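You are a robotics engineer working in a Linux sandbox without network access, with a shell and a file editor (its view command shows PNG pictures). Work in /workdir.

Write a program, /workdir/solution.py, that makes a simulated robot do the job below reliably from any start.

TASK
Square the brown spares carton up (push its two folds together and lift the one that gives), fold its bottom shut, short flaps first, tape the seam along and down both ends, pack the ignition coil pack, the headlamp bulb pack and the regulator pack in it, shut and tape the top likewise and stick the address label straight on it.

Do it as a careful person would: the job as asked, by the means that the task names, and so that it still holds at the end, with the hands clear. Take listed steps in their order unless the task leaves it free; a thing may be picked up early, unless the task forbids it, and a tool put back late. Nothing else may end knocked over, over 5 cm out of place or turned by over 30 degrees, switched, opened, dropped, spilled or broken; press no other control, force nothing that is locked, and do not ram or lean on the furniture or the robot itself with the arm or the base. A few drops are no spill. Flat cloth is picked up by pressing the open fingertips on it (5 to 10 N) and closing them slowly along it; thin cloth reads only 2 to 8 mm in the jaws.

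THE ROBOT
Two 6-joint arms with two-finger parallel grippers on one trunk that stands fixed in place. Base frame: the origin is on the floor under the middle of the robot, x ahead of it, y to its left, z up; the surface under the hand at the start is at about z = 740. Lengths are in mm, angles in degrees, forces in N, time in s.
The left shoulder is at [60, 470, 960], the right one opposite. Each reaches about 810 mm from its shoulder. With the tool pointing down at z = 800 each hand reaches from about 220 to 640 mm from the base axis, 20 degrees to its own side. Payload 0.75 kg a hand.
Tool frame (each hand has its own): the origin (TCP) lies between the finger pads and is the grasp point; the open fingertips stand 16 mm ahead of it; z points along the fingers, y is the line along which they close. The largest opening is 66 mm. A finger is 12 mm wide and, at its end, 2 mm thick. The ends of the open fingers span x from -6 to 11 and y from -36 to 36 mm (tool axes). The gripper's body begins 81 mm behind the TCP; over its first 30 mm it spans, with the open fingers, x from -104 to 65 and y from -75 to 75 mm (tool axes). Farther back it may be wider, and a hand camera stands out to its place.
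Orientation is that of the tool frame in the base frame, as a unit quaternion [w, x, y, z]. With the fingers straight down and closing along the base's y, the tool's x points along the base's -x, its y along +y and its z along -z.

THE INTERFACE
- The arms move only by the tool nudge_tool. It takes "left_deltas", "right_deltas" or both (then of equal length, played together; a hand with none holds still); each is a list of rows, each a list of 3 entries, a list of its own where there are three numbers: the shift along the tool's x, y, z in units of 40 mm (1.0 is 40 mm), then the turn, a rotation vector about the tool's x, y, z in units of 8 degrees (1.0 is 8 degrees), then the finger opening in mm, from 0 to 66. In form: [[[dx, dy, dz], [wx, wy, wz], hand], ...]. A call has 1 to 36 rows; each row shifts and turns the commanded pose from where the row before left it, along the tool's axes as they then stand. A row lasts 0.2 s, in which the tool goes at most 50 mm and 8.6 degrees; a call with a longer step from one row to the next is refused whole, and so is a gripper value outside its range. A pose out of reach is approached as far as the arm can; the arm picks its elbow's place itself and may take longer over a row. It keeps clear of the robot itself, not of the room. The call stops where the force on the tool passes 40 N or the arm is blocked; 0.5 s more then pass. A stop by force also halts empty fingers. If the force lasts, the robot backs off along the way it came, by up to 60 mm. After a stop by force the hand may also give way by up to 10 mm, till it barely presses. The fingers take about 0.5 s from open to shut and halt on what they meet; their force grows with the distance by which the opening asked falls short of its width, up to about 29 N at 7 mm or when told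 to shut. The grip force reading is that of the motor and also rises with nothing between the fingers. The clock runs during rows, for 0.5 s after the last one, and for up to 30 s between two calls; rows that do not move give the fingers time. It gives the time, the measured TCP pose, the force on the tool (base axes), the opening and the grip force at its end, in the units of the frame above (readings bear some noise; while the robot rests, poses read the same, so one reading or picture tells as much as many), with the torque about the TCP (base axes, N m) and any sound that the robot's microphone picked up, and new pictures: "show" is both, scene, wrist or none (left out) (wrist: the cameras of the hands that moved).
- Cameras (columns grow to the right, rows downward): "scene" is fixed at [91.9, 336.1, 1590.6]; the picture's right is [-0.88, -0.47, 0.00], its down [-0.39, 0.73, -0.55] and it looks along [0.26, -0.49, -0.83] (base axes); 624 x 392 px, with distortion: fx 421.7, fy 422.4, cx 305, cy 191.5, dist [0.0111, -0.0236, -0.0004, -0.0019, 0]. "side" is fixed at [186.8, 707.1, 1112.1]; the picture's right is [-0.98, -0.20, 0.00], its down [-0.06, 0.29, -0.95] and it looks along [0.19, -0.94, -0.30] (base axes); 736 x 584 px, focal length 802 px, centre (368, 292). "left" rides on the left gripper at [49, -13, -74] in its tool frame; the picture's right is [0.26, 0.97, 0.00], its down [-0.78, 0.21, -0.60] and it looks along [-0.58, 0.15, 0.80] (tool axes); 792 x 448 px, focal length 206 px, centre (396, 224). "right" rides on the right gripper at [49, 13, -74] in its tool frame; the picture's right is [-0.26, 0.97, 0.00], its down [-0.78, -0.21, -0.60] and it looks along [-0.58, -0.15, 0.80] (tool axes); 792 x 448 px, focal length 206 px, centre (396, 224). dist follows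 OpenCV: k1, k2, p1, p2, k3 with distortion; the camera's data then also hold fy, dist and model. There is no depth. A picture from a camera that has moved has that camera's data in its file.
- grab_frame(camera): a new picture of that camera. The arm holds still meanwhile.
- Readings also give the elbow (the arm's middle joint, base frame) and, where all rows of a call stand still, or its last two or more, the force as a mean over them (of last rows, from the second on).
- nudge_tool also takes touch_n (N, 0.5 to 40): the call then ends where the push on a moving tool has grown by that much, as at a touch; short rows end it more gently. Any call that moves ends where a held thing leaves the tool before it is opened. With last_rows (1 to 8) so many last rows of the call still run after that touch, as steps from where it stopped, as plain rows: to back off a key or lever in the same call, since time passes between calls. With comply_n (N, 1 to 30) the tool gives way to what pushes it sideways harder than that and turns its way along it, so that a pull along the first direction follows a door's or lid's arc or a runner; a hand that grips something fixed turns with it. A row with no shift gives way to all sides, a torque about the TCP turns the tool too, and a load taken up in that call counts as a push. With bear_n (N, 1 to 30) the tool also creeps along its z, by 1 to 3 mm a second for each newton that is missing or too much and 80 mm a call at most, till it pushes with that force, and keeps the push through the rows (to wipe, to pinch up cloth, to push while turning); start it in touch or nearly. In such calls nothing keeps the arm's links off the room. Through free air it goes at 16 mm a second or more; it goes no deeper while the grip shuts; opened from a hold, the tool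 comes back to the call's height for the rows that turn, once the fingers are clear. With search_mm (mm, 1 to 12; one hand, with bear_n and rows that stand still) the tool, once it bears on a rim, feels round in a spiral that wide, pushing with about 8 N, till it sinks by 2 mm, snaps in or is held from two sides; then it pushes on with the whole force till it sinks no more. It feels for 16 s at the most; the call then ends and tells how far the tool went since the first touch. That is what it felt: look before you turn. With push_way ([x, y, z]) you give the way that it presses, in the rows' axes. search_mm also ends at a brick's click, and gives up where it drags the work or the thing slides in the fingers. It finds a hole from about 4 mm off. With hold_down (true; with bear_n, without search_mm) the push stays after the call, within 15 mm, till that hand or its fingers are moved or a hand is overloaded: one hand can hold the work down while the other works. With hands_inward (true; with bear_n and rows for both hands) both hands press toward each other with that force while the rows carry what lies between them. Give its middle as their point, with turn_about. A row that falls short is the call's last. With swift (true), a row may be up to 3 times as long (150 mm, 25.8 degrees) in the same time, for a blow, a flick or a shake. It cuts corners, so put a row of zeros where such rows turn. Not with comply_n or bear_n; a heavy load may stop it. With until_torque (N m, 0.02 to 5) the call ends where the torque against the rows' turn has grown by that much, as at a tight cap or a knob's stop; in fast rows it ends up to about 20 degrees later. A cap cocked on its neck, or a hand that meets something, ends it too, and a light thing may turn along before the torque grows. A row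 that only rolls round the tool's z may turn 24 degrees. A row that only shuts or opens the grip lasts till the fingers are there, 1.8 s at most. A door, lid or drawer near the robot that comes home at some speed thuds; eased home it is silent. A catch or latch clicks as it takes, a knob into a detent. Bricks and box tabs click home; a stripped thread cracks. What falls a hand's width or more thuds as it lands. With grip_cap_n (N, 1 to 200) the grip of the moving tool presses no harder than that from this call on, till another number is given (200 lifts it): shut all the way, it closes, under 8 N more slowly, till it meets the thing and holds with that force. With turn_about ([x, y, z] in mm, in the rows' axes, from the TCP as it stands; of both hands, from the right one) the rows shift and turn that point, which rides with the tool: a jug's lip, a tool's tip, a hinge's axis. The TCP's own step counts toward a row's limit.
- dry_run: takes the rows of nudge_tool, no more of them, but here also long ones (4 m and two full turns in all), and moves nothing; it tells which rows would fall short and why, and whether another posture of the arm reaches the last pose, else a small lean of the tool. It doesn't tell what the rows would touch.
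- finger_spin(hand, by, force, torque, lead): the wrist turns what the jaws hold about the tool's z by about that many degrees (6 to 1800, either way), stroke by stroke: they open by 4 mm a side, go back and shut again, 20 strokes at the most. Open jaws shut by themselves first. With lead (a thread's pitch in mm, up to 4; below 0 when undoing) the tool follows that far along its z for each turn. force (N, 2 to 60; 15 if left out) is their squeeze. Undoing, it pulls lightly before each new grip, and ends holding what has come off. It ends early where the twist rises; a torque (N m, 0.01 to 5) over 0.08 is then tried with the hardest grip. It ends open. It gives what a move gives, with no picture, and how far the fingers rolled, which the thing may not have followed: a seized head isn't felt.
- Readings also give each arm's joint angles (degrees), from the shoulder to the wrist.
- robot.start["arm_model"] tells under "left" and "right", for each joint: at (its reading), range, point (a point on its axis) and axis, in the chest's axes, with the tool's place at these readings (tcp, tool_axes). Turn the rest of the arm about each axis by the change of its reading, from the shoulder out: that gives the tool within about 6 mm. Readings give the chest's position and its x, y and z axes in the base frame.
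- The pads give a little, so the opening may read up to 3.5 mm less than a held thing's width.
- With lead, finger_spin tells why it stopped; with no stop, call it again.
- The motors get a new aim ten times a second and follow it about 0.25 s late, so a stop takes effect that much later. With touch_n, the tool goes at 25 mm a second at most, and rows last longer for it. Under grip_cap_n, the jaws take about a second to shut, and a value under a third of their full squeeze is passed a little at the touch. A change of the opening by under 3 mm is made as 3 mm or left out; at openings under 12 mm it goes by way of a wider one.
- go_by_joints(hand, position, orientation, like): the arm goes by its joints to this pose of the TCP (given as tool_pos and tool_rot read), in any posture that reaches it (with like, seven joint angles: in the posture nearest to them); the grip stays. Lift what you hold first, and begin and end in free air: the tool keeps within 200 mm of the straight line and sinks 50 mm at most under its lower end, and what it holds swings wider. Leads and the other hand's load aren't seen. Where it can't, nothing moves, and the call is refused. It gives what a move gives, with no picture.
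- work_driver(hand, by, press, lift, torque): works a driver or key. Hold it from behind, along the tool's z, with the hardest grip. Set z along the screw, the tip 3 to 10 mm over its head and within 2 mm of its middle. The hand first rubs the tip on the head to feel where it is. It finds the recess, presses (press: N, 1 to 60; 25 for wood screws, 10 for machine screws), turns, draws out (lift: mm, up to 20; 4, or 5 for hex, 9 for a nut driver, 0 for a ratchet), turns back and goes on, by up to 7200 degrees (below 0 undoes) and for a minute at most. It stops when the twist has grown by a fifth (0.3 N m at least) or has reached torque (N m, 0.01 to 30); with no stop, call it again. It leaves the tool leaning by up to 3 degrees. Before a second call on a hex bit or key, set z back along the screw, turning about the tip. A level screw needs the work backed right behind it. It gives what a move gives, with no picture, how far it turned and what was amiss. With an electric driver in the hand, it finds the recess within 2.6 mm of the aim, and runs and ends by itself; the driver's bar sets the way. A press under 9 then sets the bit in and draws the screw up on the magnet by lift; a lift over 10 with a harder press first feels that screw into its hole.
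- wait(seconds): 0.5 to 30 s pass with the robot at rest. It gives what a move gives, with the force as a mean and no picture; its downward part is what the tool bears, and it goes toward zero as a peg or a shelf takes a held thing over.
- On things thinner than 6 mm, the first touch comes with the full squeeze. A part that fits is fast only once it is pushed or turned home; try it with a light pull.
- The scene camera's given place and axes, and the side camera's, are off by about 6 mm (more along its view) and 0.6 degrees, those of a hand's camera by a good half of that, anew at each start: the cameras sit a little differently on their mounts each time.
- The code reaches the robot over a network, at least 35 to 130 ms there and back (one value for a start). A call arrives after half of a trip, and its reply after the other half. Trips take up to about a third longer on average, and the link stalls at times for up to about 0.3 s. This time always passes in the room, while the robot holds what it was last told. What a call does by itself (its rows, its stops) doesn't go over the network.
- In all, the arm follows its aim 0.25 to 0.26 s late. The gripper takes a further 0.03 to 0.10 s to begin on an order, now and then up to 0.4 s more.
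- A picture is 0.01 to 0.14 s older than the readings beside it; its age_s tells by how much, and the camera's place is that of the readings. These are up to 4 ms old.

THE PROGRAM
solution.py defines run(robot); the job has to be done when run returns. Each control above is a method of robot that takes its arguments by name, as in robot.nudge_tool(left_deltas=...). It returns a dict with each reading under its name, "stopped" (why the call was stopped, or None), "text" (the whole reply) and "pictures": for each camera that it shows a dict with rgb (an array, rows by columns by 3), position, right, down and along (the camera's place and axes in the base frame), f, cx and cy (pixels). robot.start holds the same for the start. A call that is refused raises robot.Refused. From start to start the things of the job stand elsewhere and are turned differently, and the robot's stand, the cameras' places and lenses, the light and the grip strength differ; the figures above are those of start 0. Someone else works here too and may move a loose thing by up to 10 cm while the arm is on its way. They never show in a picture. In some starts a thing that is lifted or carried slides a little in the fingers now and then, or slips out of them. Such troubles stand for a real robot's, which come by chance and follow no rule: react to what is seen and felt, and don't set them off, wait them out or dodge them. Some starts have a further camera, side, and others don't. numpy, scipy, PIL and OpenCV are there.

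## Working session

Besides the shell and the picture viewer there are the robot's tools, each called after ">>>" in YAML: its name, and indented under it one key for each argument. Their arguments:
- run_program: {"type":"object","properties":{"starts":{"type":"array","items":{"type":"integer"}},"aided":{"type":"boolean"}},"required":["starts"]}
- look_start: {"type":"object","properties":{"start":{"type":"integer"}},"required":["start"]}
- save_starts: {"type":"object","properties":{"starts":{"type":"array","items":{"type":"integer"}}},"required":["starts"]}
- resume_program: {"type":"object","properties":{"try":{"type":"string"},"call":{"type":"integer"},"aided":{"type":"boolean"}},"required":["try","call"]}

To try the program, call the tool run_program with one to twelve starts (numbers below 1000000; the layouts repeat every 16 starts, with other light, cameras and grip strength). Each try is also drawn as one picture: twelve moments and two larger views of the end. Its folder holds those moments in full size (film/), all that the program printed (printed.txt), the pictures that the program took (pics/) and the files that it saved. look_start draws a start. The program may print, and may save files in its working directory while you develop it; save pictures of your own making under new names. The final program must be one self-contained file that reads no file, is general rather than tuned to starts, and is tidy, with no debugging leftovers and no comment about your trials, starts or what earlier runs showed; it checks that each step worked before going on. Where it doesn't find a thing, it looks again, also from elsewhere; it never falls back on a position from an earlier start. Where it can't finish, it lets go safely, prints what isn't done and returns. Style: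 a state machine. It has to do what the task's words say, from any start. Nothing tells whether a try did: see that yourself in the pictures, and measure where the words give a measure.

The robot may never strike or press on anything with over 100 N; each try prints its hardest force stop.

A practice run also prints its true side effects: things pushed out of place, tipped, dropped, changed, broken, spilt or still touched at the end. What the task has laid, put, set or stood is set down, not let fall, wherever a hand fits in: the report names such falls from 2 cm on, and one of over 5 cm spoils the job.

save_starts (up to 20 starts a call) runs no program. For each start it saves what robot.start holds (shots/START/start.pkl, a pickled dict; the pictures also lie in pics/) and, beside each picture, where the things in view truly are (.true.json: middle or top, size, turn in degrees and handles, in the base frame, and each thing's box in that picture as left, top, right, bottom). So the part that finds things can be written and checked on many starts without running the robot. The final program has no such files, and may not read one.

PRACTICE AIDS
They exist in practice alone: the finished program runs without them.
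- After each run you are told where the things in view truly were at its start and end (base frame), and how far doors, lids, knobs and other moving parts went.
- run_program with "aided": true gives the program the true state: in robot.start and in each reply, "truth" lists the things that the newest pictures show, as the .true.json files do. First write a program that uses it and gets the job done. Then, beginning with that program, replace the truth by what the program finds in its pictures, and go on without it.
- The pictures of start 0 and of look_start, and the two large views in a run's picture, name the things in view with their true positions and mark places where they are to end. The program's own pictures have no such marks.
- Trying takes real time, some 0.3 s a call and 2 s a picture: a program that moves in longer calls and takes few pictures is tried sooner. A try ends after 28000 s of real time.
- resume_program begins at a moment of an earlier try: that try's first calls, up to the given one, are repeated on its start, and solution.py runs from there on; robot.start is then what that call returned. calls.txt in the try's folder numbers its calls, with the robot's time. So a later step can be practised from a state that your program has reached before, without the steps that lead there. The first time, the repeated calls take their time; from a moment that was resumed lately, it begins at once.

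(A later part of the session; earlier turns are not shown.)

```bash
cd /workdir && cat src/see.py
```

```text
TABLE=740.
CARD,BLUE,YELLOW,GREEN,WHITE,GREY,RED,TAPE=range(8)
CORNERS=np.array([[a,b,c] for a in(-1,1) for b in(-1,1) for c in(-1,1)],float)
RIMS=[(i,j) for i in range(8) for j in range(i) if np.abs(CORNERS[i]-CORNERS[j]).sum()==2]
def turn(axis,deg): return rv(unit(axis)*deg)
class Shape:
    """A set of boxes: middles, axes, half sizes and materials."""
    def __init__(s,boxes):
        s.boxes=list(boxes); s.C,s.R,s.H,s.kind=(np.array([b[i] for b in s.boxes]) for i in range(4))
    def __add__(s,o): return Shape(s.boxes+o.boxes)
    def placed(s,p,R): return Shape((p+R@c,R@r,h,k) for c,r,h,k in s.boxes)
    def points(s,box,local): return s.C[box]+np.einsum('nij,nj->ni',s.R[box],local*s.H[box])
    def corners(s): return s.points(np.repeat(np.arange(len(s.C)),8),np.tile(CORNERS,(len(s.C),1)))
    def edges(s):
        """Points along all the boxes' edges."""
        local=np.array([CORNERS[i]*(1-k)+CORNERS[j]*k for i,j in RIMS for k in np.linspace(0,1,7)])
        return s.points(np.repeat(np.arange(len(s.C)),len(local)),np.tile(local,(len(s.C),1)))
    def distance(s,points): return (np.abs(np.einsum('nbi,bij->nbj',points[:,None]-s.C,s.R))-s.H).max(2).min()
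    def cast(s,eye,rays):
        """Distance, box and face normal of what each ray meets first (box -1: nothing)."""
        o=np.einsum('bi,bij->bj',eye-s.C,s.R); d=np.einsum('ni,bij->nbj',rays,s.R); d=np.where(np.abs(d)<1e-9,1e-9,d)
        a=(-o-np.sign(d)*s.H)/d; near=a.max(2); far=((-o+np.sign(d)*s.H)/d).min(2)
        near=np.where((near<far)&(near>0),near,np.inf); box=near.argmin(1); n=np.arange(len(rays)); face=a[n,box].argmax(1)
        return near[n,box],np.where(np.isfinite(near[n,box]),box,-1),-s.R[box,:,face]*np.sign(d[n,box,face])[:,None]
def carton(wall=90,top=(0,0,0,0),bottom=(0,0,0,0)):
    """In its own axes (length, width, toward the top); flaps in the order front, back, left, right."""
    c,s=np.cos(np.radians(wall)),np.sin(np.radians(wall)); d,n=V(c,s,0),V(s,-c,0); out=[]
    for i,(mid,along,inward) in enumerate(((-75*d,X,Y),(75*d,X,-Y),(-110*X,d,n),(110*X,d,-n))):
        half,high,flap,slot=(110,50.5,75,SLOT[0]) if i<2 else (75,47,70,SLOT[1]); mid=mid-1.75*inward
        out.append((mid,np.column_stack([along,inward,Z]),V(half,1.75,high),CARD))
        for up,a in((Z,np.radians(top[i])),(-Z,np.radians(bottom[i]))):
            way=up*np.cos(a)+inward*np.sin(a)
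            out.append((mid+up*high+way*flap/2,np.column_stack([along,np.cross(way,along),way]),V(half-slot,1.75,flap/2),CARD))
    return Shape(out)
SLOT=[0,2]
PACKS={BLUE:V(125,45,42),YELLOW:V(85,45,45),GREEN:V(80,50,36)}
def block(size,kind): return Shape([(Z*size[2]/2,np.eye(3),V(*size)/2,kind)])
def disc(at,radius,half,kind,n=8):
    return Shape((V(*at),rz(np.pi*i/n),V(radius,radius*np.tan(np.pi/2/n),half),kind) for i in range(n))
ROLLER=V(102.5,-58,0); HANDLE=V(-125,-26.4,0)
GUN=(disc((0,0,0),52.6,24,TAPE)+disc((0,0,2),35.8,23,RED)+disc(ROLLER,12.8,24,TAPE,4)
     +Shape([(HANDLE,np.eye(3),V(64,10,14.3),RED),(V(69.2,-20.3,0),rz(np.radians(-63.5)),V(49,.4,24),TAPE)]))
LABEL=block((114,76,.4),WHITE); FEEDER=block((118,120,75),GREY).placed(X*26,np.eye(3)); STAND=block((400,1200,833),GREY)
def lookup(image,uv):
    uv=np.asarray(uv,np.float32)-.5; flat=uv.reshape(-1,2); pad=-len(flat)%500
    flat=np.vstack([flat,np.zeros((pad,2),np.float32)]).reshape(-1,500,2)
    out=cv2.remap(image,flat,None,cv2.INTER_LINEAR,borderMode=cv2.BORDER_CONSTANT,borderValue=np.nan)
    return out.ravel()[:out.size-pad].reshape(uv.shape[:-1])
class View:
    """One picture, with the camera's place and a map for each material."""
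    def __init__(s,pic,p,R,levels=None):
        s.p,s.R=p,R; s.f=V(pic['f'],pic.get('fy',pic['f'])); s.c=V(pic['cx'],pic['cy']); s.dist=np.array(pic.get('dist',np.zeros(5)),float)
        s.rgb=pic['rgb']; soft=cv2.GaussianBlur(s.rgb.astype(np.float32),(0,0),.8); r,g,b=np.log(soft+8).transpose(2,0,1)
        s.light=(r+g+b)/3; s.warm=r-b; s.green=g-(r+b)/2; s.size=V(*r.shape[::-1])
        s.levels=s.table_levels() if levels is None else levels; w,g,light=s.warm-s.levels[0],s.green-s.levels[1],s.light-s.levels[2]
        ramp=lambda x,a,b:np.clip((x-a)/(b-a),0,1).astype(np.float32); plain=ramp(-w,.08,.3)
        s.pure={CARD:ramp(w,.03,.12)*ramp(-w,-.45,-.3),BLUE:ramp(-w,.8,1.3),YELLOW:ramp(w,.3,.9)*ramp(g,.1,.3),GREEN:ramp(g,.15,.35)*ramp(-w,.2,.5),
                RED:ramp(-g,.1,.5)*ramp(w,.1,.4),TAPE:ramp(w,.2,.7)*ramp(-g,-.45,-.3),WHITE:ramp(-w,.08,.22)*ramp(light,-.35,.05)}
        s.maps={**s.pure,CARD:ramp(w,-.03,.2)*1.3*(1-.7*ramp(w,.5,.75))}
        for k in PACKS: s.maps[k]=np.maximum(s.pure[k],np.maximum(plain,ramp(w,.3,.6))*np.clip(cv2.GaussianBlur(s.pure[k],(0,0),5)*6,0,.9))
        s.dark=cv2.dilate(((s.light<4.3)&(w<-.2)&(w>-.75)&(g<.15)).astype(np.float32),np.ones((3,3)))
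        s.blurs={}
    def table_levels(s):
        """Warmth, greenness and brightness of the bare table."""
        uv=s.project(np.stack(np.meshgrid(np.arange(270,640,6.),np.arange(-640,380,6.),[TABLE]),-1).reshape(-1,3))
        light,warm,green=(lookup(m,uv) for m in(s.light,cv2.GaussianBlur(s.warm,(0,0),2),s.green))
        lit=light>np.nanpercentile(light,80)-.6; mid=np.percentile(warm[lit],60); lit&=(warm>mid-.2)&(warm<mid+.1)
        return V(np.percentile(warm[lit],35),np.median(green[lit]),np.median(light[lit]))
    def blurred(s,kind,sigma):
        if (kind,sigma) not in s.blurs: s.blurs[kind,sigma]=cv2.GaussianBlur(s.maps[kind],(0,0),sigma)
        return s.blurs[kind,sigma]
    def project(s,P,p=None,R=None):
        Q=(P-(s.p if p is None else p))@(s.R if R is None else R); z=np.maximum(Q[...,2],5); x,y=Q[...,0]/z,Q[...,1]/z
        if s.dist.any():
            k1,k2,p1,p2,k3=s.dist; r=np.minimum(x*x+y*y,1.2); k=1+r*(k1+r*(k2+r*k3))
            x,y=x*k+2*p1*x*y+p2*(r+2*x*x),y*k+p1*(r+2*y*y)+2*p2*x*y
        return np.stack([x,y],-1)*s.f+s.c
    def rays(s,uv):
        K=np.array([[s.f[0],0,s.c[0]],[0,s.f[1],s.c[1]],[0,0,1]]); xy=cv2.undistortPoints(np.asarray(uv,float).reshape(-1,1,2),K,s.dist)[:,0]
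        d=np.c_[xy,np.ones(len(xy))]@s.R.T; return d/np.linalg.norm(d,axis=1)[:,None]
    def onto(s,uv,z):
        d=s.rays(uv); return s.p+d*((z-s.p[2])/d[:,2])[:,None]
    def outline(s,shape,spacing=5):
        """Points on the edges that the picture should show; normals point out of the material."""
        box,local,step=[],[],[]
        for b in range(len(shape.C)):
            P=shape.points(np.full(8,b),CORNERS); uv=s.project(P); depth=np.maximum((P-s.p)@s.R[:,2],45)
            for i,j in RIMS:
                n=min(int(np.linalg.norm(uv[i]-uv[j])/spacing),40); t=(np.arange(n)[:,None]+.5)/max(n,1); t=t*depth[i]/(t*depth[i]+(1-t)*depth[j])
                box+=[b]*n; local+=list(CORNERS[i]*(1-t)+CORNERS[j]*t); step+=[(CORNERS[j]-CORNERS[i])*.002]*n
        box,local,step=np.array(box,int),np.reshape(local,(-1,3)),np.reshape(step,(-1,3)); P=shape.points(box,local); uv=s.project(P)
        keep=((uv>4)&(uv<s.size-4)).all(1)&((P-s.p)@s.R[:,2]>30)
        if not keep.any(): return None
        box,local,step,P,uv=box[keep],local[keep],step[keep],P[keep],uv[keep]
        t=s.project(shape.points(box,local+step))-uv; n=t[:,::-1]*[1,-1]/np.linalg.norm(t,axis=1)[:,None]
        far=np.linalg.norm(P-s.p,axis=1); seen=shape.cast(s.p,(P-s.p)/far[:,None])[0]>far-1
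        hit={k:shape.cast(s.p,s.rays(uv+n*k)) for k in(-2.5,-.15,.15,2.5)}
        mine={k:(h[1]>=0)&(shape.kind[h[1]]==shape.kind[box]) for k,h in hit.items()}
        rim=(mine[-.15]!=mine[.15])&(mine[-2.5]==mine[-.15])&(mine[2.5]==mine[.15])
        a,b=hit[-2.5],hit[2.5]; crease=mine[-2.5]&mine[2.5]&mine[.15]&mine[-.15]&(((a[2]*b[2]).sum(1)<.75)|(np.abs(np.nan_to_num(a[0],posinf=0)-np.nan_to_num(b[0],posinf=0))>40))
        n[mine[.15]&rim]*=-1; keep=seen&(rim|crease)
        return dict(box=box[keep],local=local[keep],uv=uv[keep],n=n[keep],rim=rim[keep],kind=shape.kind[box[keep]])
    def find(s,o,reach):
        """Where each of those points lies in the picture, and how clear its edge is."""
        k=np.arange(-reach-1,reach+1.1,.5); t=o['n'][:,::-1]*[1,-1]
        uv=o['uv'][:,None,None]+o['n'][:,None,None]*k[:,None,None]+t[:,None,None]*np.arange(-2,3)[:,None]
        slope=lambda m,i:(lambda v:v[:,:-4]-v[:,4:])(lookup(m,uv[i]).mean(2)); r=np.zeros((len(t),len(k)-4))
        for kind in set(o['kind']):
            i=(o['kind']==kind)&o['rim']
            if i.any(): r[i]=np.maximum(slope(s.maps[kind],i),0)+np.clip(-slope(s.light,i),0,1)*.8
        i=~o['rim']
        if i.any(): r[i]=np.minimum(np.abs(slope(s.light,i))*2.5,2)*.6
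        k=k[2:-2]; r=np.nan_to_num(r); j=np.clip((r*np.exp(-.5*(k/reach)**2)).argmax(1),1,len(k)-2); n=np.arange(len(t))
        j=np.clip(j+np.stack([r[n,j-1],r[n,j],r[n,j+1]]).argmax(0)-1,1,len(k)-2)
        a,b,c=r[n,j-1],r[n,j],r[n,j+1]; at=k[j]+np.clip(.25*(a-c)/np.minimum(a-2*b+c,-1e-6),-.5,.5)
        uv=o['uv']+o['n']*at[:,None]; clear=np.clip((b-.15)/.3,0,1)*((b>=a)&(b>=c))
        inside,outside=(np.nan_to_num(lookup(s.dark,uv+o['n']*k),nan=1)>.3 for k in(-3,3))
        o['open']=~inside&~(outside&((np.abs(at)>1.6)|(clear<.5))); return uv,clear*~inside*np.where(outside,.5,1)
def solve(misfit,x,spread,mean=None,soft=.7):
    """Robust Gauss-Newton; misfit gives weights and pixel distances, spread is the prior's width."""
    x=np.array(x,float); mean=x.copy() if mean is None else mean; w,r0=misfit(x); P=np.diag(1/np.square(spread))
    J=np.column_stack([(misfit(x+d)[1]-r0)/d.sum() for d in np.diag(spread)*1e-3]); d=np.zeros(len(x))
    for k in(4,2,1.4,1,1,1):
        u=w/(1+((r0+J@d)/(soft*k))**2); H=J.T@(J*u[:,None])+P; d=-np.linalg.solve(H,J.T@(u*r0)+P@(x-mean))
    return x+d,H,r0+J@d
def measure(view,shape,reach):
    o=view.outline(shape)
    if o is not None and len(o['uv']): o['at'],o['clear']=view.find(o,reach); return o
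def offsets(view,o,shape,*camera): return ((view.project(shape.points(o['box'],o['local']),*camera)-o['at'])*o['n']).sum(1)
def fit(views,make,x,spread,reaches=(6,4,3)):
    """Settle a model's parameters on the edges, each camera giving a little; gives them, their uncertainty and the share of edges that agree."""
    n=len(x); x=mean=np.r_[x,np.zeros(6*len(views))]; spread=np.r_[spread,np.tile(WOBBLE,len(views))]; views=[copy.copy(v) for v in views]; mounts=[(v.p,v.R) for v in views]
    def camera(i,x): return mounts[i][0]+x[n+6*i:][:3],mounts[i][1]@rv(x[n+6*i+3:][:3])
    for reach in reaches:
        shape=make(x[:n])
        for i,v in enumerate(views): v.p,v.R=camera(i,x)
        found={i:o for i,v in enumerate(views) if (o:=measure(v,shape,reach))}
        if not found: return x[:n],spread[:n],0.
        w=np.concatenate([o['clear'] for o in found.values()])
        def misfit(y):
            m=shape if (y[:n]==x[:n]).all() else make(y[:n]); return w*.5,np.concatenate([offsets(views[i],o,m,*camera(i,y)) for i,o in found.items()])
        x,H,r=solve(misfit,x,spread,mean,max(.7,reach/4))
    return x[:n],np.sqrt(np.diag(np.linalg.inv(H)))[:n],(w*(np.abs(r)<1.6)).sum()/max(sum(o['open'].sum() for o in found.values()),len(w)*.4)
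WOBBLE=V(1,1,1,.2,.2,.2)
def contrast(view,shape,o,uv,margin):
    """How much more of the material lies just inside the outline than just outside, for each set of pixels."""
    total=0
    for kind in set(o['kind'][o['rim']]):
        i=o['rim']&(o['kind']==kind); m=view.blurred(kind,margin/2); n=o['n'][i]*margin
        total=total+np.nan_to_num(lookup(m,uv[:,i]-n)-lookup(m,uv[:,i]+n)).sum(1)
    return total+np.zeros(len(uv))
def search(views,make,x,span,step,swing,turn_step):
    """Try places and turns around x (whose first entries are x, y and yaw) and give the best."""
    g=np.arange(-(span//step),span//step+1)*step; shifts=np.stack(np.meshgrid(g,g,[0.]),-1).reshape(-1,3); best=(-1e9,x)
    for yaw in np.arange(-(swing//turn_step),swing//turn_step+1)*turn_step:
        y=np.array(x,float); y[2]+=yaw; shape=make(y); score=np.zeros(len(shifts))
        for view in views:
            o=view.outline(shape,7)
            if o is None or not o['rim'].any(): continue
            P=shape.points(o['box'],o['local']); margin=np.clip(step*view.f[0]/norm(P.mean(0)-view.p),2.5,8)
            score+=contrast(view,shape,o,view.project(P+shifts[:,None]),round(margin))/len(P)**.5
        y[:2]+=shifts[score.argmax(),:2]
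        if score.max()>best[0]: best=(score.max(),y)
    return best[1]
def upright(shape,z): return lambda x:shape.placed(V(x[0],x[1],z),rz(np.radians(x[2])))
FLAT=carton(2).placed(V(0,0,6.1),np.column_stack([X,Z,-Y]))
THINGS={'flat':upright(FLAT,TABLE),'gun':upright(GUN,TABLE+29),'label':upright(LABEL,TABLE+75),**{k:upright(block(v,k),TABLE+9) for k,v in PACKS.items()}}
BOARD=upright(block((170,200,9),CARD),TABLE)
def lying(x):
    """The carton on its front wall: that wall's middle, yaw and the angle of the end walls."""
    u=heading(x[2]); a=np.radians(x[3])
    return carton(x[3]).placed(V(x[0],x[1],TABLE+3.5)+75*(u*np.cos(a)+Z*np.sin(a)),np.column_stack([u,Z,np.cross(u,Z)]))
def patch(view,kind,size,z,area):
    """Middles of the places on the level z where a patch of that size best shows the material."""
    xs,ys=np.arange(area[0],area[1],3.),np.arange(area[2],area[3],3.); P=np.stack(np.meshgrid(xs,ys,[z]),-1)[:,:,0]
    m=np.nan_to_num(lookup(view.pure[kind],view.project(P))); m=cv2.GaussianBlur(m,(0,0),size/9)-cv2.GaussianBlur(m,(0,0),size/3)
    return P[np.unravel_index(m.argmax(),m.shape)]
def spot(view,name,near=None):
    """Find a thing that lies on the table: x, y, yaw and the share of its edges that agree."""
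    make=THINGS[name]; area=(230,720,-760,420) if near is None else (near[0]-150,near[0]+150,near[1]-150,near[1]+150)
    if name=='flat':
        x=search([view],make,V(*patch(view,CARD,250,TABLE+8,(300,600,-450,50))[:2],-90),120,12,45,5); x=search([view],make,x,16,4,5,2.5)
    elif name=='gun':
        x=search([view],make,V(*patch(view,RED,70,TABLE+54,area)[:2],0),150,10,60,6); x=search([view],make,x,12,4,6,3)
    elif name=='label':
        x=search([view],make,V(*patch(view,WHITE,90,TABLE+75,(420,680,20,320))[:2],0),36,4,60,5)
    else:
        x=search([view],make,V(*patch(view,name,60,TABLE+40,(250,560,-200,400) if near is None else area)[:2],0),32,4,90,7.5)
    x,_,share=fit([view],make,x,(8,8,6),(5,3,3)); return x,share
def nearest_turn(M): u,_,w=np.linalg.svd(M); return u@w
TIP_CORNERS=np.array([[8,-33.7,16],[8,33.7,16]])
class Rig:
    """What is known of the cameras' mounts and the joints' zeros: the scene camera, then for each arm six joints and its camera."""
    SPREAD=np.r_[[7]*3,[.6]*3,np.tile([1,1,1,3,1.5,2,3.5,2.5,4.5,.35,.35,.35],2)]
    def __init__(s): s.fix=np.zeros(30); s.levels={}
    def zeros(s,hand,fix=None): return (s.fix if fix is None else fix)[6 if hand=='left' else 18:][:12]
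    def mount(s,hand,fix=None):
        a=s.zeros(hand,fix); return CAMP[hand]+a[6:9],nearest_turn(CAMA[hand])@rv(a[9:])
    def camera(s,name,base,fix=None):
        if name=='scene': a=s.fix if fix is None else fix; return base[0]+a[:3],base[1]@rv(a[3:6])
        p,R=fk(name,base+s.zeros(name,fix)[:6]); c,C=s.mount(name,fix); return p+R@c,R@C
    def view(s,name,pic,joints=None):
        base=joints if name!='scene' else (V(*pic['position']),nearest_turn(np.column_stack([pic['right'],pic['down'],pic['along']])))
        v=View(pic,*s.camera(name,base),s.levels.get(name)); v.name,v.base=name,base; return v
    def fingertips(s,hand,views):
        """The two fingertips' corners in a hand's pictures: the fingers alone are dark in all of them."""
        bright=np.max([v.rgb.mean(2).astype(np.float32) for v in views],0); out=[]
        for side,guess in zip((-1,1),views[0].project(TIP_CORNERS,*s.mount(hand))):
            x,y=(guess-32).astype(int); w=cv2.resize(bright[y:y+64,x:x+64],None,fx=4,fy=4,interpolation=cv2.INTER_CUBIC)
            part=cv2.connectedComponents((w<np.mean(np.percentile(w,(8,80)))).astype(np.uint8))[1]; root=part[150:,0 if side<0 else -1]
            if not root.any(): return None
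            xy=np.argwhere(part==np.bincount(root[root>0]).argmax())[:,::-1]; k=xy@V(-side*.7,-1)
            out.append((xy[k>k.max()-1.5].mean(0)+.5)/4+[x,y])
        return np.array(out)
    def aim(s,view,shape):
        """Turn one hand picture's camera onto the things; true if enough of their edges agree."""
        o=view.outline(shape,8)
        if o is None or o['rim'].sum()<15: return False
        g=np.arange(-9,9.1,1.2); turns=np.stack(np.meshgrid(g,g,g),-1).reshape(-1,3); p,R=view.p,view.R
        Q=(shape.points(o['box'],o['local'])-p)@R@Rot.from_rotvec(turns,degrees=True).as_matrix()
        x=np.r_[0,0,0,turns[contrast(view,shape,o,view.project(Q,O,np.eye(3)),5).argmax()]]
        for reach in(11,8,5,3):
            view.p,view.R=p+x[:3],R@rv(x[3:]); o=measure(view,shape,reach)
            if o is None: return False
            x,_,r=solve(lambda x:(o['clear'],offsets(view,o,shape,p+x[:3],R@rv(x[3:]))),x,V(10,10,10,4,4,4),np.zeros(6),max(.7,reach/4))
        view.p,view.R=p+x[:3],R@rv(x[3:]); return (o['clear']*(np.abs(r)<1.6)).sum()>max(25,.4*o['open'].sum())
    def calibrate(s,views,places):
        """Fit cameras, joint zeros and the things' places to all pictures at once."""
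        names=list(places); tips={}
        def shape(x): return sum((THINGS[n](x[30+3*i:]) for i,n in enumerate(names[1:],1)),THINGS[names[0]](x[30:]))
        x=np.r_[s.fix,np.ravel([places[n] for n in names])]; mean=np.r_[np.zeros(30),x[30:]]; spread=np.r_[s.SPREAD,np.tile([25,25,5],len(names))]
        for hand in SIDE:
            own=[v for v in views if v.name==hand]
            if own and (t:=s.fingertips(hand,own)) is not None: tips[hand]=(own[0],t)
        used=[v for v in views if v.name=='scene' or s.aim(v,shape(x))]
        for turn,reach in enumerate((3,6,4,3,3)):
            found=[(v,o) for v in used if (o:=measure(v,shape(x),reach))]
            w=np.concatenate([o['clear']*(.5 if v.name=='scene' else .2) for v,o in found]+[np.ones(4)]*len(tips))
            def misfit(x):
                m=shape(x)
                return w,np.concatenate([offsets(v,o,m,*s.camera(v.name,v.base,x)) for v,o in found]+[(v.project(TIP_CORNERS,*s.mount(h,x))-t).ravel() for h,(v,t) in tips.items()])
            for soft in((8,2) if turn==0 else(max(.8,reach/4),)): x,H,r=solve(misfit,x,spread,mean,soft)
            s.fix=x[:30]; used=views
            for v in views: v.p,v.R=s.camera(v.name,v.base)
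        shares=[]
        for v,o in found: shares.append((v.name,(o['clear']*(np.abs(r[:len(o['uv'])])<1.6)).sum()/max(o['open'].sum(),30))); r=r[len(o['uv']):]
        return {n:x[30+3*i:33+3*i] for i,n in enumerate(names)},shares
```

```bash
cd /workdir && cat src/j2.py src/j5.py src/j6.py
```

```text
def left_at_fold(p,u,lean,push=None,tilt=24):
    """Waypoint at which the shut left fingertips are at p, facing along u and leaning toward the robot."""
    R=tilted(u,tilt,90)@rv(Y*-lean); return p-R@V(lean*.3,0,16),R,0,push
def right_at_fold(p,u,push=None,tilt=17):
    """Waypoint at which the inner edge of the open right hand's outer fingertip is at p, facing against u."""
    R=tilted(-u,tilt,-90); return p-R@V(0,33*np.sign(R[:,1]@u),16)-Z*min(tilt*1.15,0),R,66,push
def opening_path(left,right,u,slide,lean,force,angles):
    """Both hands' waypoints while the right fold rises; the left fold slides to keep that hand off the packs."""
    out=[],[]
    for a in angles:
        t=np.radians(a); shift=u*np.interp(a,(25,75),(0,slide)); near=left+shift; far=right+shift+u*150*(np.cos(t)-1)+Z*(150*np.sin(t)-5)
        push=capped(far-near,min(force,norm(far-near)/(52*np.sin(t))))
        out[0].append(left_at_fold(near,u,lean,push*[1,1,0]-Z,np.interp(a,(40,80),(24,43)))); out[1].append(right_at_fold(far,u,-push))
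    return out
def folds(x,aside=0):
    u=heading(x[2]); c=V(x[0],x[1],TABLE); return c-u*185+np.cross(u,Z)*aside,c+u*185,u
def squaring_plan(x,things):
    """The room that the hands have for squaring a flat carton at x, and the slide, lean and offset that give it."""
    plans=[(-50,0,0,0)]
    for lean,aside in((0,0),(20,0),(30,33)):
        left,right,u=folds(x,aside); first=[left_at_fold(left-u*10+Z*2,u,lean),right_at_fold(right+u*15+Z*2,u)]
        for slide in range(70,-1,-10):
            path=opening_path(left+u*8,right,u,slide,lean,9,range(25,96,10))[0]
            if slack('left',path)>4:
                plans.append((min(10,clearance(things,first+path)),slide,lean,aside)); break
    return max(plans,key=lambda plan:plan[0])
def upending_path(c,u,goal_x,tilt=15):
    """Poses of a hand that pinches the upper wall at its near crease and rolls the tube onto its far end."""
    h=np.cross(Z,u); edge=V(c[0],c[1],TABLE)+h*126; grip=Z*155.3-h*178; out=[]
    for k in np.linspace(0,1,20):
        T=rv(-u*90*k); t=np.radians(tilt*np.interp(k,(.7,1),(1,0)))
        out.append(tip(edge+h*(goal_x-78.5-edge[0])*min(1,k*2.2)+Z*4*np.sin(np.pi*k)+T@grip,T@frame(h*np.cos(t)-Z*np.sin(t),u)))
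    return out
class Erecting:
    """From the flat carton to a tube that stands bottom up."""
    def obstacles(s): return sum((THINGS[k](s.places[k]) for k in(*PACKS,'gun')),STAND+upright(FEEDER,TABLE)(s.places['label']))
    def find_flat(s):
        s.places['flat']=x=s.locate('carton',THINGS['flat'],[s.places['flat']],(8,8,5),('scene',*SIDE),V(*s.places['flat'][:2],TABLE),880); return x
    def draw_near(s):
        """Draw the flat carton to the nearest place where both hands have room and reach to square it."""
        x=s.places['flat']; things=s.obstacles(); best=(-99,x)
        if x[0]<445 and squaring_plan(x,things)[0]>=7: return 'square'
        for goal in sorted((V(a,x[1]+b,x[2]) for a in range(365,440,10) for b in range(-110,111,10)),key=lambda g:norm(g-x)):
            room=squaring_plan(goal,things)[0]
            if room>7: room=np.mean([squaring_plan(goal+d,things)[0] for d in(X*6,-X*6,Y*6,-Y*6)])
            if room>best[0]: best=room,goal
            if room>9: break
        goal=best[1]; print('goal',goal,best[0])
        def press(x,up,push=O): return tip(V(x[0],x[1],TABLE+9+up),tilted(heading(x[2]+90),0))+(66,push)
        s.arms.play({'left':s.arms.over('left',*vantage('left',V(*x[:2],TABLE),400),880),'right':s.arms.over('right',*press(x,110)[:2],850,66)})
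        seen=s.find_flat()
        if norm(seen[:2]-x[:2])>25: return 'draw_near'
        way=unit((goal-seen)*[1,1,0]); goal[2]=seen[2]; end=goal+way*min(8,norm(goal-seen)*.1)
        s.arms.path('right',[press(seen,15)]); s.arms.path('right',[press(seen,0,-Z*9)],4,free=())
        s.arms.path('right',[press(seen,0,way*3-Z*9),press(end,0),press(end,0,-Z*4),press(end,10),press(end,110)],10,3,free=()); s.tell()
        s.places['flat']=goal; return 'square'
    def square(s):
        """Push the two folds together, lift the right one, and bend the creases far enough for the tube to stay square."""
        A=s.arms; x=s.places['flat']; things=s.obstacles(); _,slide,lean,aside=squaring_plan(x,things); left,right,u=folds(x,aside)
        L=lambda p,push=O:left_at_fold(p,u,lean,push); R=lambda p,push=O:right_at_fold(p,u,push)
        A.play({'left':A.over('left',*L(left-u*20+Z*130)[:2],850,66),'right':A.over('right',*R(right+u*15+Z*130)[:2],850,66)})
        seen=s.find_flat(); room,slide,lean,aside=squaring_plan(seen,things); left,right,u=folds(seen,aside); print('plan',room,slide,lean,aside)
        if norm(seen[:2]-x[:2])>25 or room<1: return 'draw_near'
        left-=u*10; right+=u*15
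        A.grip('left',0); A.both([L(left+Z*60)],[R(right+Z*60)]); A.both([L(left+Z*14)],[R(right+Z*14)],15)
        A.both([L(left+Z*2,-Z*5)],[R(right+Z*2,-Z*5)],3,free=()); s.tell()
        if max(A.error(h)[2] for h in SIDE)>5: raise Trouble('the fingertips do not get down beside the folds')
        left+=Z*(A.error('left')[2]+3)+u*10; right+=Z*(A.error('right')[2]+10.5)-u*15
        A.both([L(left-u*10),L(left),L(left,u*6)],[R(right+u*15),R(right),R(right,-u*6)],3,free=()); s.tell()
        span=lambda:norm(A.goal['right'][0]-R(O)[0]+A.error('right')-left-A.error('left')); flat=span(); raised=right-u*14+Z*58
        if flat<355: raise Trouble('the fingertips missed a fold')
        for force in(14,17,20,23,26):
            A.both([L(left,u*force-Z)],[R(raised,-unit(raised-left)*force)],4,free=()); print('gave',force,flat,flat-span())
            if flat-span()>5: break
        if not 5<flat-span()<30: raise Trouble('the carton does not give')
        s.tell()
        A.both(*opening_path(left,right,u,slide,lean,force,np.linspace(28,93,28)),free=()); s.tell()
        hinge=right-Z*5+u*(slide-150); c=hinge-u*110
        def bend(a,share):
            t=np.radians(a); p=hinge+150*(u*np.cos(t)+Z*np.sin(t)); tilt=np.interp(a,(94,108,120),(17,1,-10)) if share==1 else -10
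            return right_at_fold(p+Z*(tilt<1)*2,u,unit(hinge-u*(50+(a-94)*1.8)-p)*9*share,tilt)
        A.both([(None,None,None,O)],[bend(94,1)],free=()); p=A.goal['left'][0]
        A.path('left',[(p-u*6+Z*12,),(p-u*60+Z*160,),vantage('left',c+Z*75,400)+(66,)],free=()); s.tell()
        A.path('right',[bend(a,1) for a in np.linspace(94,137,18)],free=()); s.tell()
        A.path('right',[bend(a,.3) for a in np.linspace(137,92,14)]+[right_at_fold(hinge+u*20+Z*up,u,O,-10) for up in(165,230)],free=()); s.tell()
        s.places['tube']=V(c[0],c[1],seen[2],83); return 'upend'
    def find_tube(s):
        x=s.places['tube']; s.places['tube']=x=s.locate('carton',lying,[x],(8,8,5,8),('scene',*SIDE),V(x[0],x[1],820),930); return x
    def upend(s):
        """Pinch the upper wall through its near flap and roll the tube onto its far end, so that the bottom is up."""
        A=s.arms; h='right'; middle=lambda x:lying(x).C[3]
        x=s.places['tube']; p,R=upending_path(middle(x),heading(x[2]),400)[0]
        A.play({h:A.over(h,p-R[:,2]*120+Z*110,R,930,66)}); seen=s.find_tube()
        if norm(seen[:2]-x[:2])>25: return 'upend'
        u=heading(seen[2]); away=np.cross(Z,u); c=middle(seen); path=upending_path(c,u,400); p,R=path[0]
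        A.path(h,[(p-R[:,2]*110,R,50)]); A.path(h,[(p-away*100+Z*6,)]); A.path(h,[(p,)],15); A.grip(h,0,20); s.tell()
        if not 1.5<A.opening(h)<8: raise Trouble('the wall is not in the fingers')
        A.play({h:path},()); A.path(h,[(A.pose(h)[0]+Z*2,)],free=()); s.tell()
        c=A.pose(h)[0]-away*76.8; s.places['box']=V(c[0],c[1],seen[2],seen[3],0,0,0,0); s.end='bottom'; return 'place_box'


def pad(x,z,roll=0,push=0,off=0,lift=0):
    """The right hand with its fingertips flat on a long wall, where they hold; the carton is rolled that far end over end."""
    d=heading(x[2]+90); up=turn(d,-roll)@Z; t=np.radians(10*np.cos(np.radians(roll))); R=frame(d*np.cos(t)-up*np.sin(t),up)
    return tip(V(x[0],x[1],z)-d*(80+off)-R[:,0]*2,R)+(66,d*push+Z*lift)
def pivot(x,z,push=0,off=0):
    """The shut left hand on the opposite wall, which turns on its fingertips."""
    d=heading(x[2]-90); return tip(V(x[0],x[1],z+10)-d*(82.5+off),tilted(d,45))+(0,d*push)
def on_lid(hand,x,up,push=0,drag=O):
    """Waypoint of shut fingertips on a flap of the taped bottom."""
    R=tilted(heading(-65),45) if hand=='left' else tilted(heading(x[2]/2+70),15)
    return tip(Rim(x,'bottom').at(-65*SIDE[hand],45*SIDE[hand],up+(7 if hand=='left' else 4)),R)+(0,drag-Z*push)
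GRIP_HIGH,GRIP_LOW=845,813.5
class Turning:
    """Turning the carton onto its taped bottom."""
    def turning_place(s):
        """Where the carton is clear of the board and the level right hand is clear of the gun."""
        gun=THINGS['gun'](s.places['gun']); board=BOARD(s.places['board'])
        def room(x): return min(22,clearance(gun,[pad(x,z,roll,0,off) for z,roll in((GRIP_HIGH,0),(GRIP_LOW,180)) for off in(0,15,30)]),board.distance(footprint(x))-5)
        return max((V(380,y,0) for y in sorted(range(-220,-60,10),key=lambda y:abs(y+180))),key=room)
    def swing(s):
        """Slide the carton round under two fingertips until each hand faces a long wall."""
        A=s.arms; x=s.places['box']; old=x[:2]; goal=np.r_[s.turning_place(),x[3:]]
        A.play({h:A.over(h,*on_lid(h,x,90)[:2],960,66) for h in SIDE}); s.find_box(1); x=s.places['box']; s.tell()
        if norm(x[:2]-old)>25: return 'swing'
        drag={h:capped(on_lid(h,x+(goal-x)*.6,0)[0]-on_lid(h,x+(goal-x)*.4,0)[0],2.5) for h in SIDE}
        A.both(*[[on_lid(h,x,50),on_lid(h,x,10)] for h in SIDE],15); A.both(*[[on_lid(h,x,0),on_lid(h,x,0,7)] for h in SIDE],5,free=())
        A.both(*[[on_lid(h,x+(goal-x)*k,0,7,drag[h]) for k in np.linspace(0,1.04,16)] for h in SIDE],free=()); s.tell('w',('scene','side'))
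        A.both(*[[(None,None,None,O),on_lid(h,goal,50)] for h in SIDE],15,free=()); x[:3]=goal[:3]; return 'flip'
    def flip(s):
        """Press both long walls, lift the carton, roll it by half a turn and set it down."""
        A=s.arms; x=s.places['box']; goal=s.turning_place(); both=lambda z,roll,*w:(pivot(x,z,*w[:2]),pad(x,z,roll,*w))
        A.play({h:A.over(h,*w[:2],floor,66) for h,w,floor in zip(SIDE,both(975,0,0,30),(945,880))}); s.find_box(1); x=s.places['box']; s.tell('f0',('scene','side'))
        if norm(x[:2]-goal[:2])>25 or abs(x[2])>15: return 'swing'
        A.both(*zip(both(890,0,0,25),both(GRIP_HIGH,0,0,10)),20)
        A.both(*zip(both(GRIP_HIGH,0),both(GRIP_HIGH,0,9)),4,free=()); s.tell('f1',('scene','side'))
        A.both(*zip(*[both(np.interp(k,(0,.25,.75,1),(GRIP_HIGH,920,920,GRIP_LOW+12)),np.interp(k,(.15,.85),(0,180)),9,0,.9) for k in np.linspace(0,1,36)]),30,8,free=()); s.tell('f2',('scene','side'))
        A.both(*zip(both(GRIP_LOW-3,180,9,0,-2)),2,free=()); s.tell('f3',('scene','side'))
        A.both(*zip(both(GRIP_LOW-3,180,0,2),both(GRIP_LOW+5,180,0,25),both(975,180,0,50)),15,free=())
        s.end='top'; s.places['box']=V(*x[:3],90,0,0,0,0); return 'shift_box'
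    def shift_box(s):
        """Pinch the near long wall through its flap, to draw the carton to the place of work."""
        A=s.arms; h='right'; rim=Rim(s.places['box'],s.end); old=rim.c; pinch=lambda up:tip(rim.at(0,-76.8,up),frame(-Z,rim.along))+(50,)
        A.play({h:A.over(h,*pinch(125)[:2],rim.c[2]+95,50),'left':A.over('left',*vantage('left',rim.c,400),rim.c[2]+95,66)}); rim=s.find_box(3); s.tell('f4',('scene','side'))
        if norm(rim.c-old)>25: return 'shift_box'
        A.path(h,[pinch(95)]); A.path(h,[pinch(0)],15); A.grip(h,0,20); s.tell()
        if not 1.5<A.opening(h)<8: raise Trouble('the wall is not in the fingers')
        return 'place_box'

AHEAD={BLUE:18,YELLOW:0,GREEN:0}; SLOTS=((-31,747),(25,747),(-3,792))
def pack_grasp(kind,x,z,hold,up=0,push=None):
    """Waypoint for a pack at x that stands on the level z; hold is the hand's tilt and how far ahead and how deep its fingertips are."""
    d=heading(x[2]); return tip(V(x[0],x[1],z+PACKS[kind][2]-hold[2]+up)+d*hold[1],tilted(d,hold[0]))+(None,push)
def pack_in_hand(kind,hold):
    """The held pack in the tool frame."""
    G=tilted(X,hold[0]).T; return block(PACKS[kind],kind).placed(Z*16-G@V(hold[1],0,PACKS[kind][2]-hold[2]),G)
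def grasp_room(hand,kind,x,z,hold,things):
    """The least of the joints' slack and the hand's clearance on the way down to a pack."""
    poses=[pack_grasp(kind,x,z,hold,up) for up in(60,30,0)]; room=min(slack(hand,poses),spare_reach(hand,*poses[0][:2])-4)
    return room if room<5 else min(room,clearance(things,[w[:2]+(PACKS[kind][1]+10,) for w in poses]))
class Packing:
    """Putting the packs into the carton."""
    def level(s,x): return TABLE+9*(BOARD(s.places['board']).distance(V(x[0],x[1],TABLE+1)[None])<0)
    def lying_pack(s,kind,x): return upright(block(PACKS[kind],kind),s.level(x))(x)
    def around(s,kind):
        """What stands round a pack."""
        things=STAND+upright(FEEDER,TABLE)(s.places['label'])+THINGS['label'](s.places['label'])+upright(block((227,157,178),CARD),TABLE)(s.places['box'])
        return sum((s.lying_pack(k,s.places[k]) for k in s.unpacked if k!=kind),things+THINGS['gun'](s.places['gun']))
    def grasps(s,hand,kind,x):
        """Room, place and hold of each way in which the hand could take the pack at x."""
        holds=[V(20,AHEAD[kind],13)] if hand=='right' else [V(tilt,0,20) for tilt in(15,25,35)]; things=s.around(kind)
        return [(grasp_room(hand,kind,x+Z*way,s.level(x),hold,things),x+Z*way,hold) for hold in holds for way in(0,180)]
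    def relay(s,kind):
        """The left hand's best grasp and the place to which it can bring the pack for the right hand."""
        x=s.places[kind]; things=s.around(kind); board=BOARD(s.places['board']); size=PACKS[kind]; plans=[]
        first=[g for g in s.grasps('left',kind,x) if g[0]>4]
        for y in (V(a,b,yaw) for a in range(290,500,20) for b in range(-130,171,20) for yaw in range(-160,180,20)):
            z=s.level(y); hold=V(20,AHEAD[kind],13)
            if spare_reach('right',*pack_grasp(kind,y,z,hold,60)[:2])<8: continue
            outline=s.lying_pack(kind,y).edges(); middle=upright(block((50,size[1],1),kind),TABLE)(y).corners()
            if outline[:,0].min()<265 or (board.distance(outline)<6 if z==TABLE else any(s.level(p)==TABLE for p in middle)): continue
            room=min(things.distance(outline)-4,grasp_room('right',kind,y,z,hold,things))
            if room>4: plans+=[(min(room,g[0]+4,grasp_room('left',kind,y+Z*way,z,g[2],things),15)-norm(y[:2]-x[:2])/200,g,y+Z*way) for g in first for way in(0,180)]
        if plans and (best:=max(plans,key=lambda plan:plan[0]))[0]>1.5: print('relay',round(best[0]),I(best[1][1]),best[1][2],I(best[2])); return *best[1][1:],best[2]
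    def pick(s,hand,kind,x,hold):
        """Look again from above, then take the pack and lift it; false if it has been moved."""
        A=s.arms; z=s.level(x); gap=min(66,PACKS[kind][1]+16); other='left' if hand=='right' else 'right'
        A.play({hand:A.over(hand,*pack_grasp(kind,x,z,hold,60)[:2],940,gap),other:A.over(other,*fk(other,PARKS[0]),940)})
        s.places[kind]=seen=s.locate('pack',lambda x:s.lying_pack(kind,x),[x],(8,8,6),('scene',hand),V(x[0],x[1],z+20),940); s.tell('k0',('scene',hand))
        if norm(seen[:2]-x[:2])>12 or abs(seen[2]-x[2])>10: return False
        A.approach(hand,[pack_grasp(kind,seen,z,hold,up) for up in(40,hold[2]+8,5,0)]); A.grip(hand,0,12); s.tell()
        if abs(A.opening(hand)+1.5-PACKS[kind][1])>4: raise Trouble('the pack is not in the fingers')
        A.carry(hand,1.2,pack_in_hand(kind,hold).corners()); A.shift(hand,Z*60,15); return True
    def find_held(s,hand,kind,hold):
        """How the pack now sits in the fingers."""
        view=s.view(hand); pose=s.arms.pose(hand)
        fits=[fit([view],lambda x:pack_in_hand(kind,x).placed(*pose),hold+d,(6,6,4),(10,7,4,3)) for d in(O,X*8,-X*8,Y*8,-Y*8,-Z*6)]
        hold,_,share=fits[0] if fits[0][2]>.48 else max(fits,key=lambda f:f[2])
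        print('   held',s.robot.n,np.round(hold,1),np.round(_,1),round(share,2))
        if share<.3: raise Trouble('the pack is not in the hand')
        return hold
    def set_down(s,hand,kind,x,z,hold):
        A=s.arms; A.path(hand,[pack_grasp(kind,x,z,hold,5),pack_grasp(kind,x,z,hold,-1,-Z*3)],4,free=()); s.tell('k2',('scene',hand))
        A.carry(hand); A.grip(hand,PACKS[kind][1]+9,200,2)
    def pack(s):
        """Take the next pack: with the right hand if it can, else the left hand passes it on."""
        if not s.unpacked: return 'short_flaps'
        A=s.arms; kind=s.unpacked[0]; room,x,hold=max(s.grasps('right',kind,s.places[kind]),key=lambda g:g[0])
        if room>4: return 'stow' if s.pick('right',kind,x,hold) else 'pack'
        if not (plan:=s.relay(kind)):
            if s.unpacked!=list(PACKS): raise Trouble('there is no place to pass a pack on')
            s.unpacked[:2]=YELLOW,BLUE; return 'pack'
        x,hold,goal=plan; z=s.level(goal)
        if s.pick('left',kind,x,hold):
            A.play({'left':A.over('left',*pack_grasp(kind,goal,z,hold,25)[:2],808)}); hold=s.find_held('left',kind,hold); s.set_down('left',kind,goal,z,hold)
            A.path('left',[pack_grasp(kind,goal,z,hold,60,O)],15); s.places[kind]=goal
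        return 'pack'
    def stow(s):
        """Lower the pack into the carton; the hand goes in upright and tilts once its camera is past the flap."""
        A=s.arms; h='right'; kind=s.unpacked[0]; along,z=SLOTS[-len(s.unpacked)]; across=23-AHEAD[kind]; hold=V(20,AHEAD[kind],13); rim=Rim(s.places['box'],s.end); old=rim.c
        place=lambda along,across:V(*rim.at(along,across,0)[:2],rim.yaw+90)
        entry=lambda high:pack_grasp(kind,place(max(along,-15),across-6),high,hold-X*8,0,O)
        A.play({h:A.over(h,*entry(945)[:2],930)}); hold=s.find_held(h,kind,hold); rim=s.find_box(3); s.tell('k1',('scene',h))
        if norm(rim.c-old)>25: return 'stow'
        hold=np.clip(hold,(17,AHEAD[kind]-10,4),(24,AHEAD[kind]+7,16)); A.approach(h,[entry(935),entry(900)]); A.path(h,[entry(870)],15); A.path(h,[entry(z+45)],10,free=()); s.tell('k3',('scene','side'))
        A.path(h,[pack_grasp(kind,place(along,across),z,hold,20)],8,3,free=()); s.set_down(h,kind,place(along,across),z,hold)
        A.path(h,[pack_grasp(kind,place(along,across),z,hold,20,O),entry(z+45),entry(945)],12,3,free=()); s.tell('k4',('scene',h))
        s.unpacked.pop(0); return 'pack'
```

```bash
cd /workdir && ls runs | tail -5 && ls runs/096*/ && cut -c1-220 runs/096*/log.txt | tail -50
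```

```text
092_start10
093_start10
094_start10
095_start10
096_start10
calls.txt
endc.png
endi.png
film
film.png
g1c.png
g1r.png
g2c.png
g2r.png
g3c.png
g3i.png
g3r.png
h0c.png
h0i.png
job.pkl
loc.png
log.txt
loi.png
p421_scene.pkl
p422_left.pkl
p423_right.pkl
p424_scene.pkl
p428_scene.pkl
p429_side.pkl
p431_scene.pkl
p432_side.pkl
p434_scene.pkl
p435_side.pkl
p437_scene.pkl
p438_side.pkl
p440_scene.pkl
p441_side.pkl
p443_scene.pkl
p444_left.pkl
p445_right.pkl
p446_scene.pkl
p448_scene.pkl
p449_right.pkl
p450_scene.pkl
p455_scene.pkl
p457_scene.pkl
p458_right.pkl
p461_scene.pkl
p462_right.pkl
p463_right.pkl
p465_scene.pkl
p466_right.pkl
p467_side.pkl
p468_right.pkl
p469_scene.pkl
p470_left.pkl
p471_right.pkl
p472_scene.pkl
p475_scene.pkl
p476_side.pkl
p479_scene.pkl
p481_scene.pkl
p482_side.pkl
p484_scene.pkl
p486_scene.pkl
p487_side.pkl
p489_scene.pkl
p490_side.pkl
p492_scene.pkl
p494_scene.pkl
p495_side.pkl
p497_scene.pkl
p500_scene.pkl
p501_side.pkl
p503_scene.pkl
p504_side.pkl
p507_scene.pkl
p509_scene.pkl
p511_scene.pkl
p515_scene.pkl
p516_side.pkl
pics
printed.txt
solution.py
t0c.png
t0i.png
t1c.png
t1i.png
t2c.png
t2i.png
t3c.png
t3i.png
t4c.png
t4i.png
t5c.png
t5i.png
   T lo c 375 -204 792 l 131/-0 hz 1.00 th 88 B -/90/-/- T 90/90/97/96 | l e -2 0 -1 f 1 -1 -7 g66 r e -1 0 -1 f 2 1 -4 g66
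   found 445 [377.4, -205.0, -48.8, 94.6, 47.0, 47.4, 94.0, 92.1] [0.9 1.1] 0.69
   T  c 375 -204 792 l 131/-0 hz 1.00 th 88 B -/90/-/- T 46/48/97/96 | l e 3 1 -13 f -3 3 5 g66 r e -2 1 1 f 2 -1 -2 g66
== take_gun call 442 t=620 real=40
   found 449 [523.6, -557.2, 12.1] [1.2 1.2] 0.75
   T  c 375 -204 792 l 131/-0 hz 1.00 th 88 B -/90/-/- T 46/48/97/96 | l e 4 1 -8 f -2 2 4 g66 r e -2 3 -5 f -1 -2 2 g50
   T  c 375 -204 792 l 131/-0 hz 1.00 th 88 B -/90/-/- T 46/48/97/96 | l e 4 1 -6 f -2 2 2 g66 r e 3 2 -2 f -3 -1 4 g22
   T g1 c 375 -204 792 l 131/-0 hz 1.00 th 88 ro 470 -40 -50 gt 0 1 1 B -/90/-/- T 46/48/97/96 | l e 4 1 -4 f -2 2 2 g66 r e -1 1 -4 f -1 0 4 g22
   T g2 c 375 -204 792 l 131/-0 hz 1.00 th 88 ro 476 -38 -20 gt 0 0 0 B -/90/-/- T 46/48/97/96 | l e 4 1 -4 f -2 1 2 g66 r e 2 -2 -1 f 0 0 0 g22
== aim_gun call 460 t=644 real=66
   held 463 [60.9  0.5 -0.   3.5 -1.   3.9] [0.3 0.3 0.2 1.1 0.9 1.1] 0.64
   T g3 c 375 -204 792 l 131/-0 hz 1.00 th 88 ro 178 7 -16 gt 0 1 0 B -/90/-/- T 46/48/97/96 | l e -2 0 -11 f -1 1 2 g66 r e 1 2 -2 f -2 -1 2 g22
   held 468 [60.3  0.  -0.2  2.4 -1.4  4.3] [0.3 0.3 0.2 1.1 0.9 1.1] 0.61
   found 471 [379.8, -211.4, -48.6, 94.7, 47.1, 48.0, 92.7, 91.6] [0.9 0.9] 0.75
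   T  c 375 -204 792 l 131/-0 hz 1.00 th 88 ro 178 5 -17 gt 0 2 0 B -/90/90/- T 46/48/97/96 | l e -2 0 -11 f -1 1 2 g66 r e 1 2 -2 f -2 -1 2 g22
== hold_flaps call 464 t=653 real=90
   T h0 c 375 -204 792 l 131/-0 hz 1.00 th 88 ro 178 3 -18 gt 0 1 1 B -/90/90/- T 90/90/97/96 | l e -1 4 -2 f 5 -10 -22 g33 r e 0 3 -3 f -3 -2 3 g22
== tape call 474 t=662 real=101
   T  c 375 -204 792 l 131/-0 hz 1.00 th 88 ro 139 1 -49 gt 0 1 1 B -/-/90/- T 90/90/97/96 | l e -1 5 -2 f 4 -9 -22 g33 r e 0 0 -1 f 0 0 1 g22
   >> 480 heard: rip
   T t0 c 375 -204 792 l 131/-0 hz 1.00 th 88 ro 126 -2 -52 gt 0 1 6 B -/-/90/- T 90/90/97/96 | l e -2 4 -2 f 4 -9 -22 g33 r e -3 0 -1 f -3 7 1 g22
   >> 483 heard: snap, rip
   T  c 375 -204 792 l 131/-0 hz 1.00 th 87 ro 124 -4 -2 gt 0 1 6 B -/-/90/- T 90/90/97/96 | l e -2 4 -2 f 4 -9 -22 g33 r e -3 -1 -1 f -2 8 1 g23
   >> 485 heard: rip
   T t1 c 375 -204 792 l 131/-0 hz 1.00 th 87 ro 114 -8 17 gt 0 0 1 B -/-/90/- T 90/90/97/96 | l e -1 4 -2 f 5 -9 -22 g33 r e 0 -6 -2 f -1 4 -7 g22
   >> 488 heard: rip, rip, rip
   T t2 c 375 -204 792 l 131/-0 hz 1.00 th 87 ro -8 -3 19 gt 0 0 5 B -/-/90/- T 90/90/98/96 | l e -1 4 -2 f 5 -9 -22 g33 r e 3 -3 0 f -1 4 -11 g22
== tape_on call 488 t=679 real=140
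   T  c 375 -204 792 l 131/-0 hz 1.00 th 87 ro -8 -3 19 gt 0 0 5 B -/-/90/- T 90/90/98/96 | l e 2 1 -1 f -1 1 1 g0 r e 2 -3 0 f -1 4 -11 g22
   T t3 c 375 -204 792 l 131/-0 hz 1.00 th 87 ro -10 -5 19 gt 0 0 5 B -/90/90/- T 90/90/98/96 | l e 0 1 -3 f 1 -3 -19 g0 r e 2 -2 0 f -1 4 -11 g22
   >> 496 heard: rip, rip, rip
   T  c 375 -204 792 l 131/-0 hz 1.00 th 87 ro -104 -3 17 gt 0 0 5 B -/90/90/- T 90/90/98/96 | l e -1 1 -3 f 1 -3 -19 g0 r e 0 -2 -1 f 0 3 -11 g22
   >> 498 heard: rip
   T t4 c 375 -204 792 l 131/-0 hz 1.00 th 87 ro -131 -8 -4 gt 0 -1 -1 B -/90/90/- T 90/90/98/96 | l e -1 1 -3 f 1 -3 -19 g0 r e -14 4 4 f 9 -6 -10 g22
   T t5 c 383 -210 792 l 132/-0 hz 1.00 th 87 ro -131 -7 -7 gt 0 -1 7 B -/90/90/- T 90/90/98/96 | l e -1 1 -4 f 1 -3 -19 g0 r e -21 6 20 f 15 -5 -25 g23
== cut call 502 t=706 real=197
   T  c 383 -210 792 l 132/-0 hz 1.00 th 87 ro -186 -10 21 gt 0 -1 -1 B -/90/90/- T 90/90/97/96 | l e -1 1 -3 f 1 -3 -19 g0 r e -1 0 -9 f -1 1 1 g22
   T  c 383 -210 792 l 132/-0 hz 1.00 th 87 ro -198 -14 49 gt 0 -2 -1 B -/90/90/- T 90/90/97/96 | l e -1 0 -3 f 1 -2 -18 g0 r e -2 0 -5 f 0 2 -1 g22
   >> 510 heard: snap
   T  c 383 -210 792 l 132/-0 hz 1.00 th 87 ro -211 -11 74 gt 0 -1 -1 B -/90/90/- T 90/90/97/96 | l e -1 0 -3 f 1 -1 -18 g0 r e -3 0 -6 f 1 2 -1 g22
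== put_gun call 512 t=717 real=220
  STOP 514 stopped in row 12 (right hand): the arm was blocked (hand on the other arm); the commanded pose is now the measured one
    A.play({h:A.over(h,p+Z*60,R,rim.c[2]+35)}); s.find_gun_in_hand(); s.tell('p0',('scene','right'))
  File "solution.py", line 398, in play
    s.send(**rows)
  File "solution.py", line 384, in send
    s.reset(); raise Trouble(why)
<run_path>.Trouble: stopped in row 12 (right hand): the arm was blocked (hand on the other arm); the commanded pose is now the measured one
   T end c 383 -210 792 l 132/-0 hz 1.00 th 87 ro -175 39 37 gt 0 2 0 B -/90/90/- T 90/90/97/96 | l e 0 0 0 f 1 -1 -1 g66 r e 0 0 0 f 0 1 -7 g22
== end call 516 t=722 real=229
```

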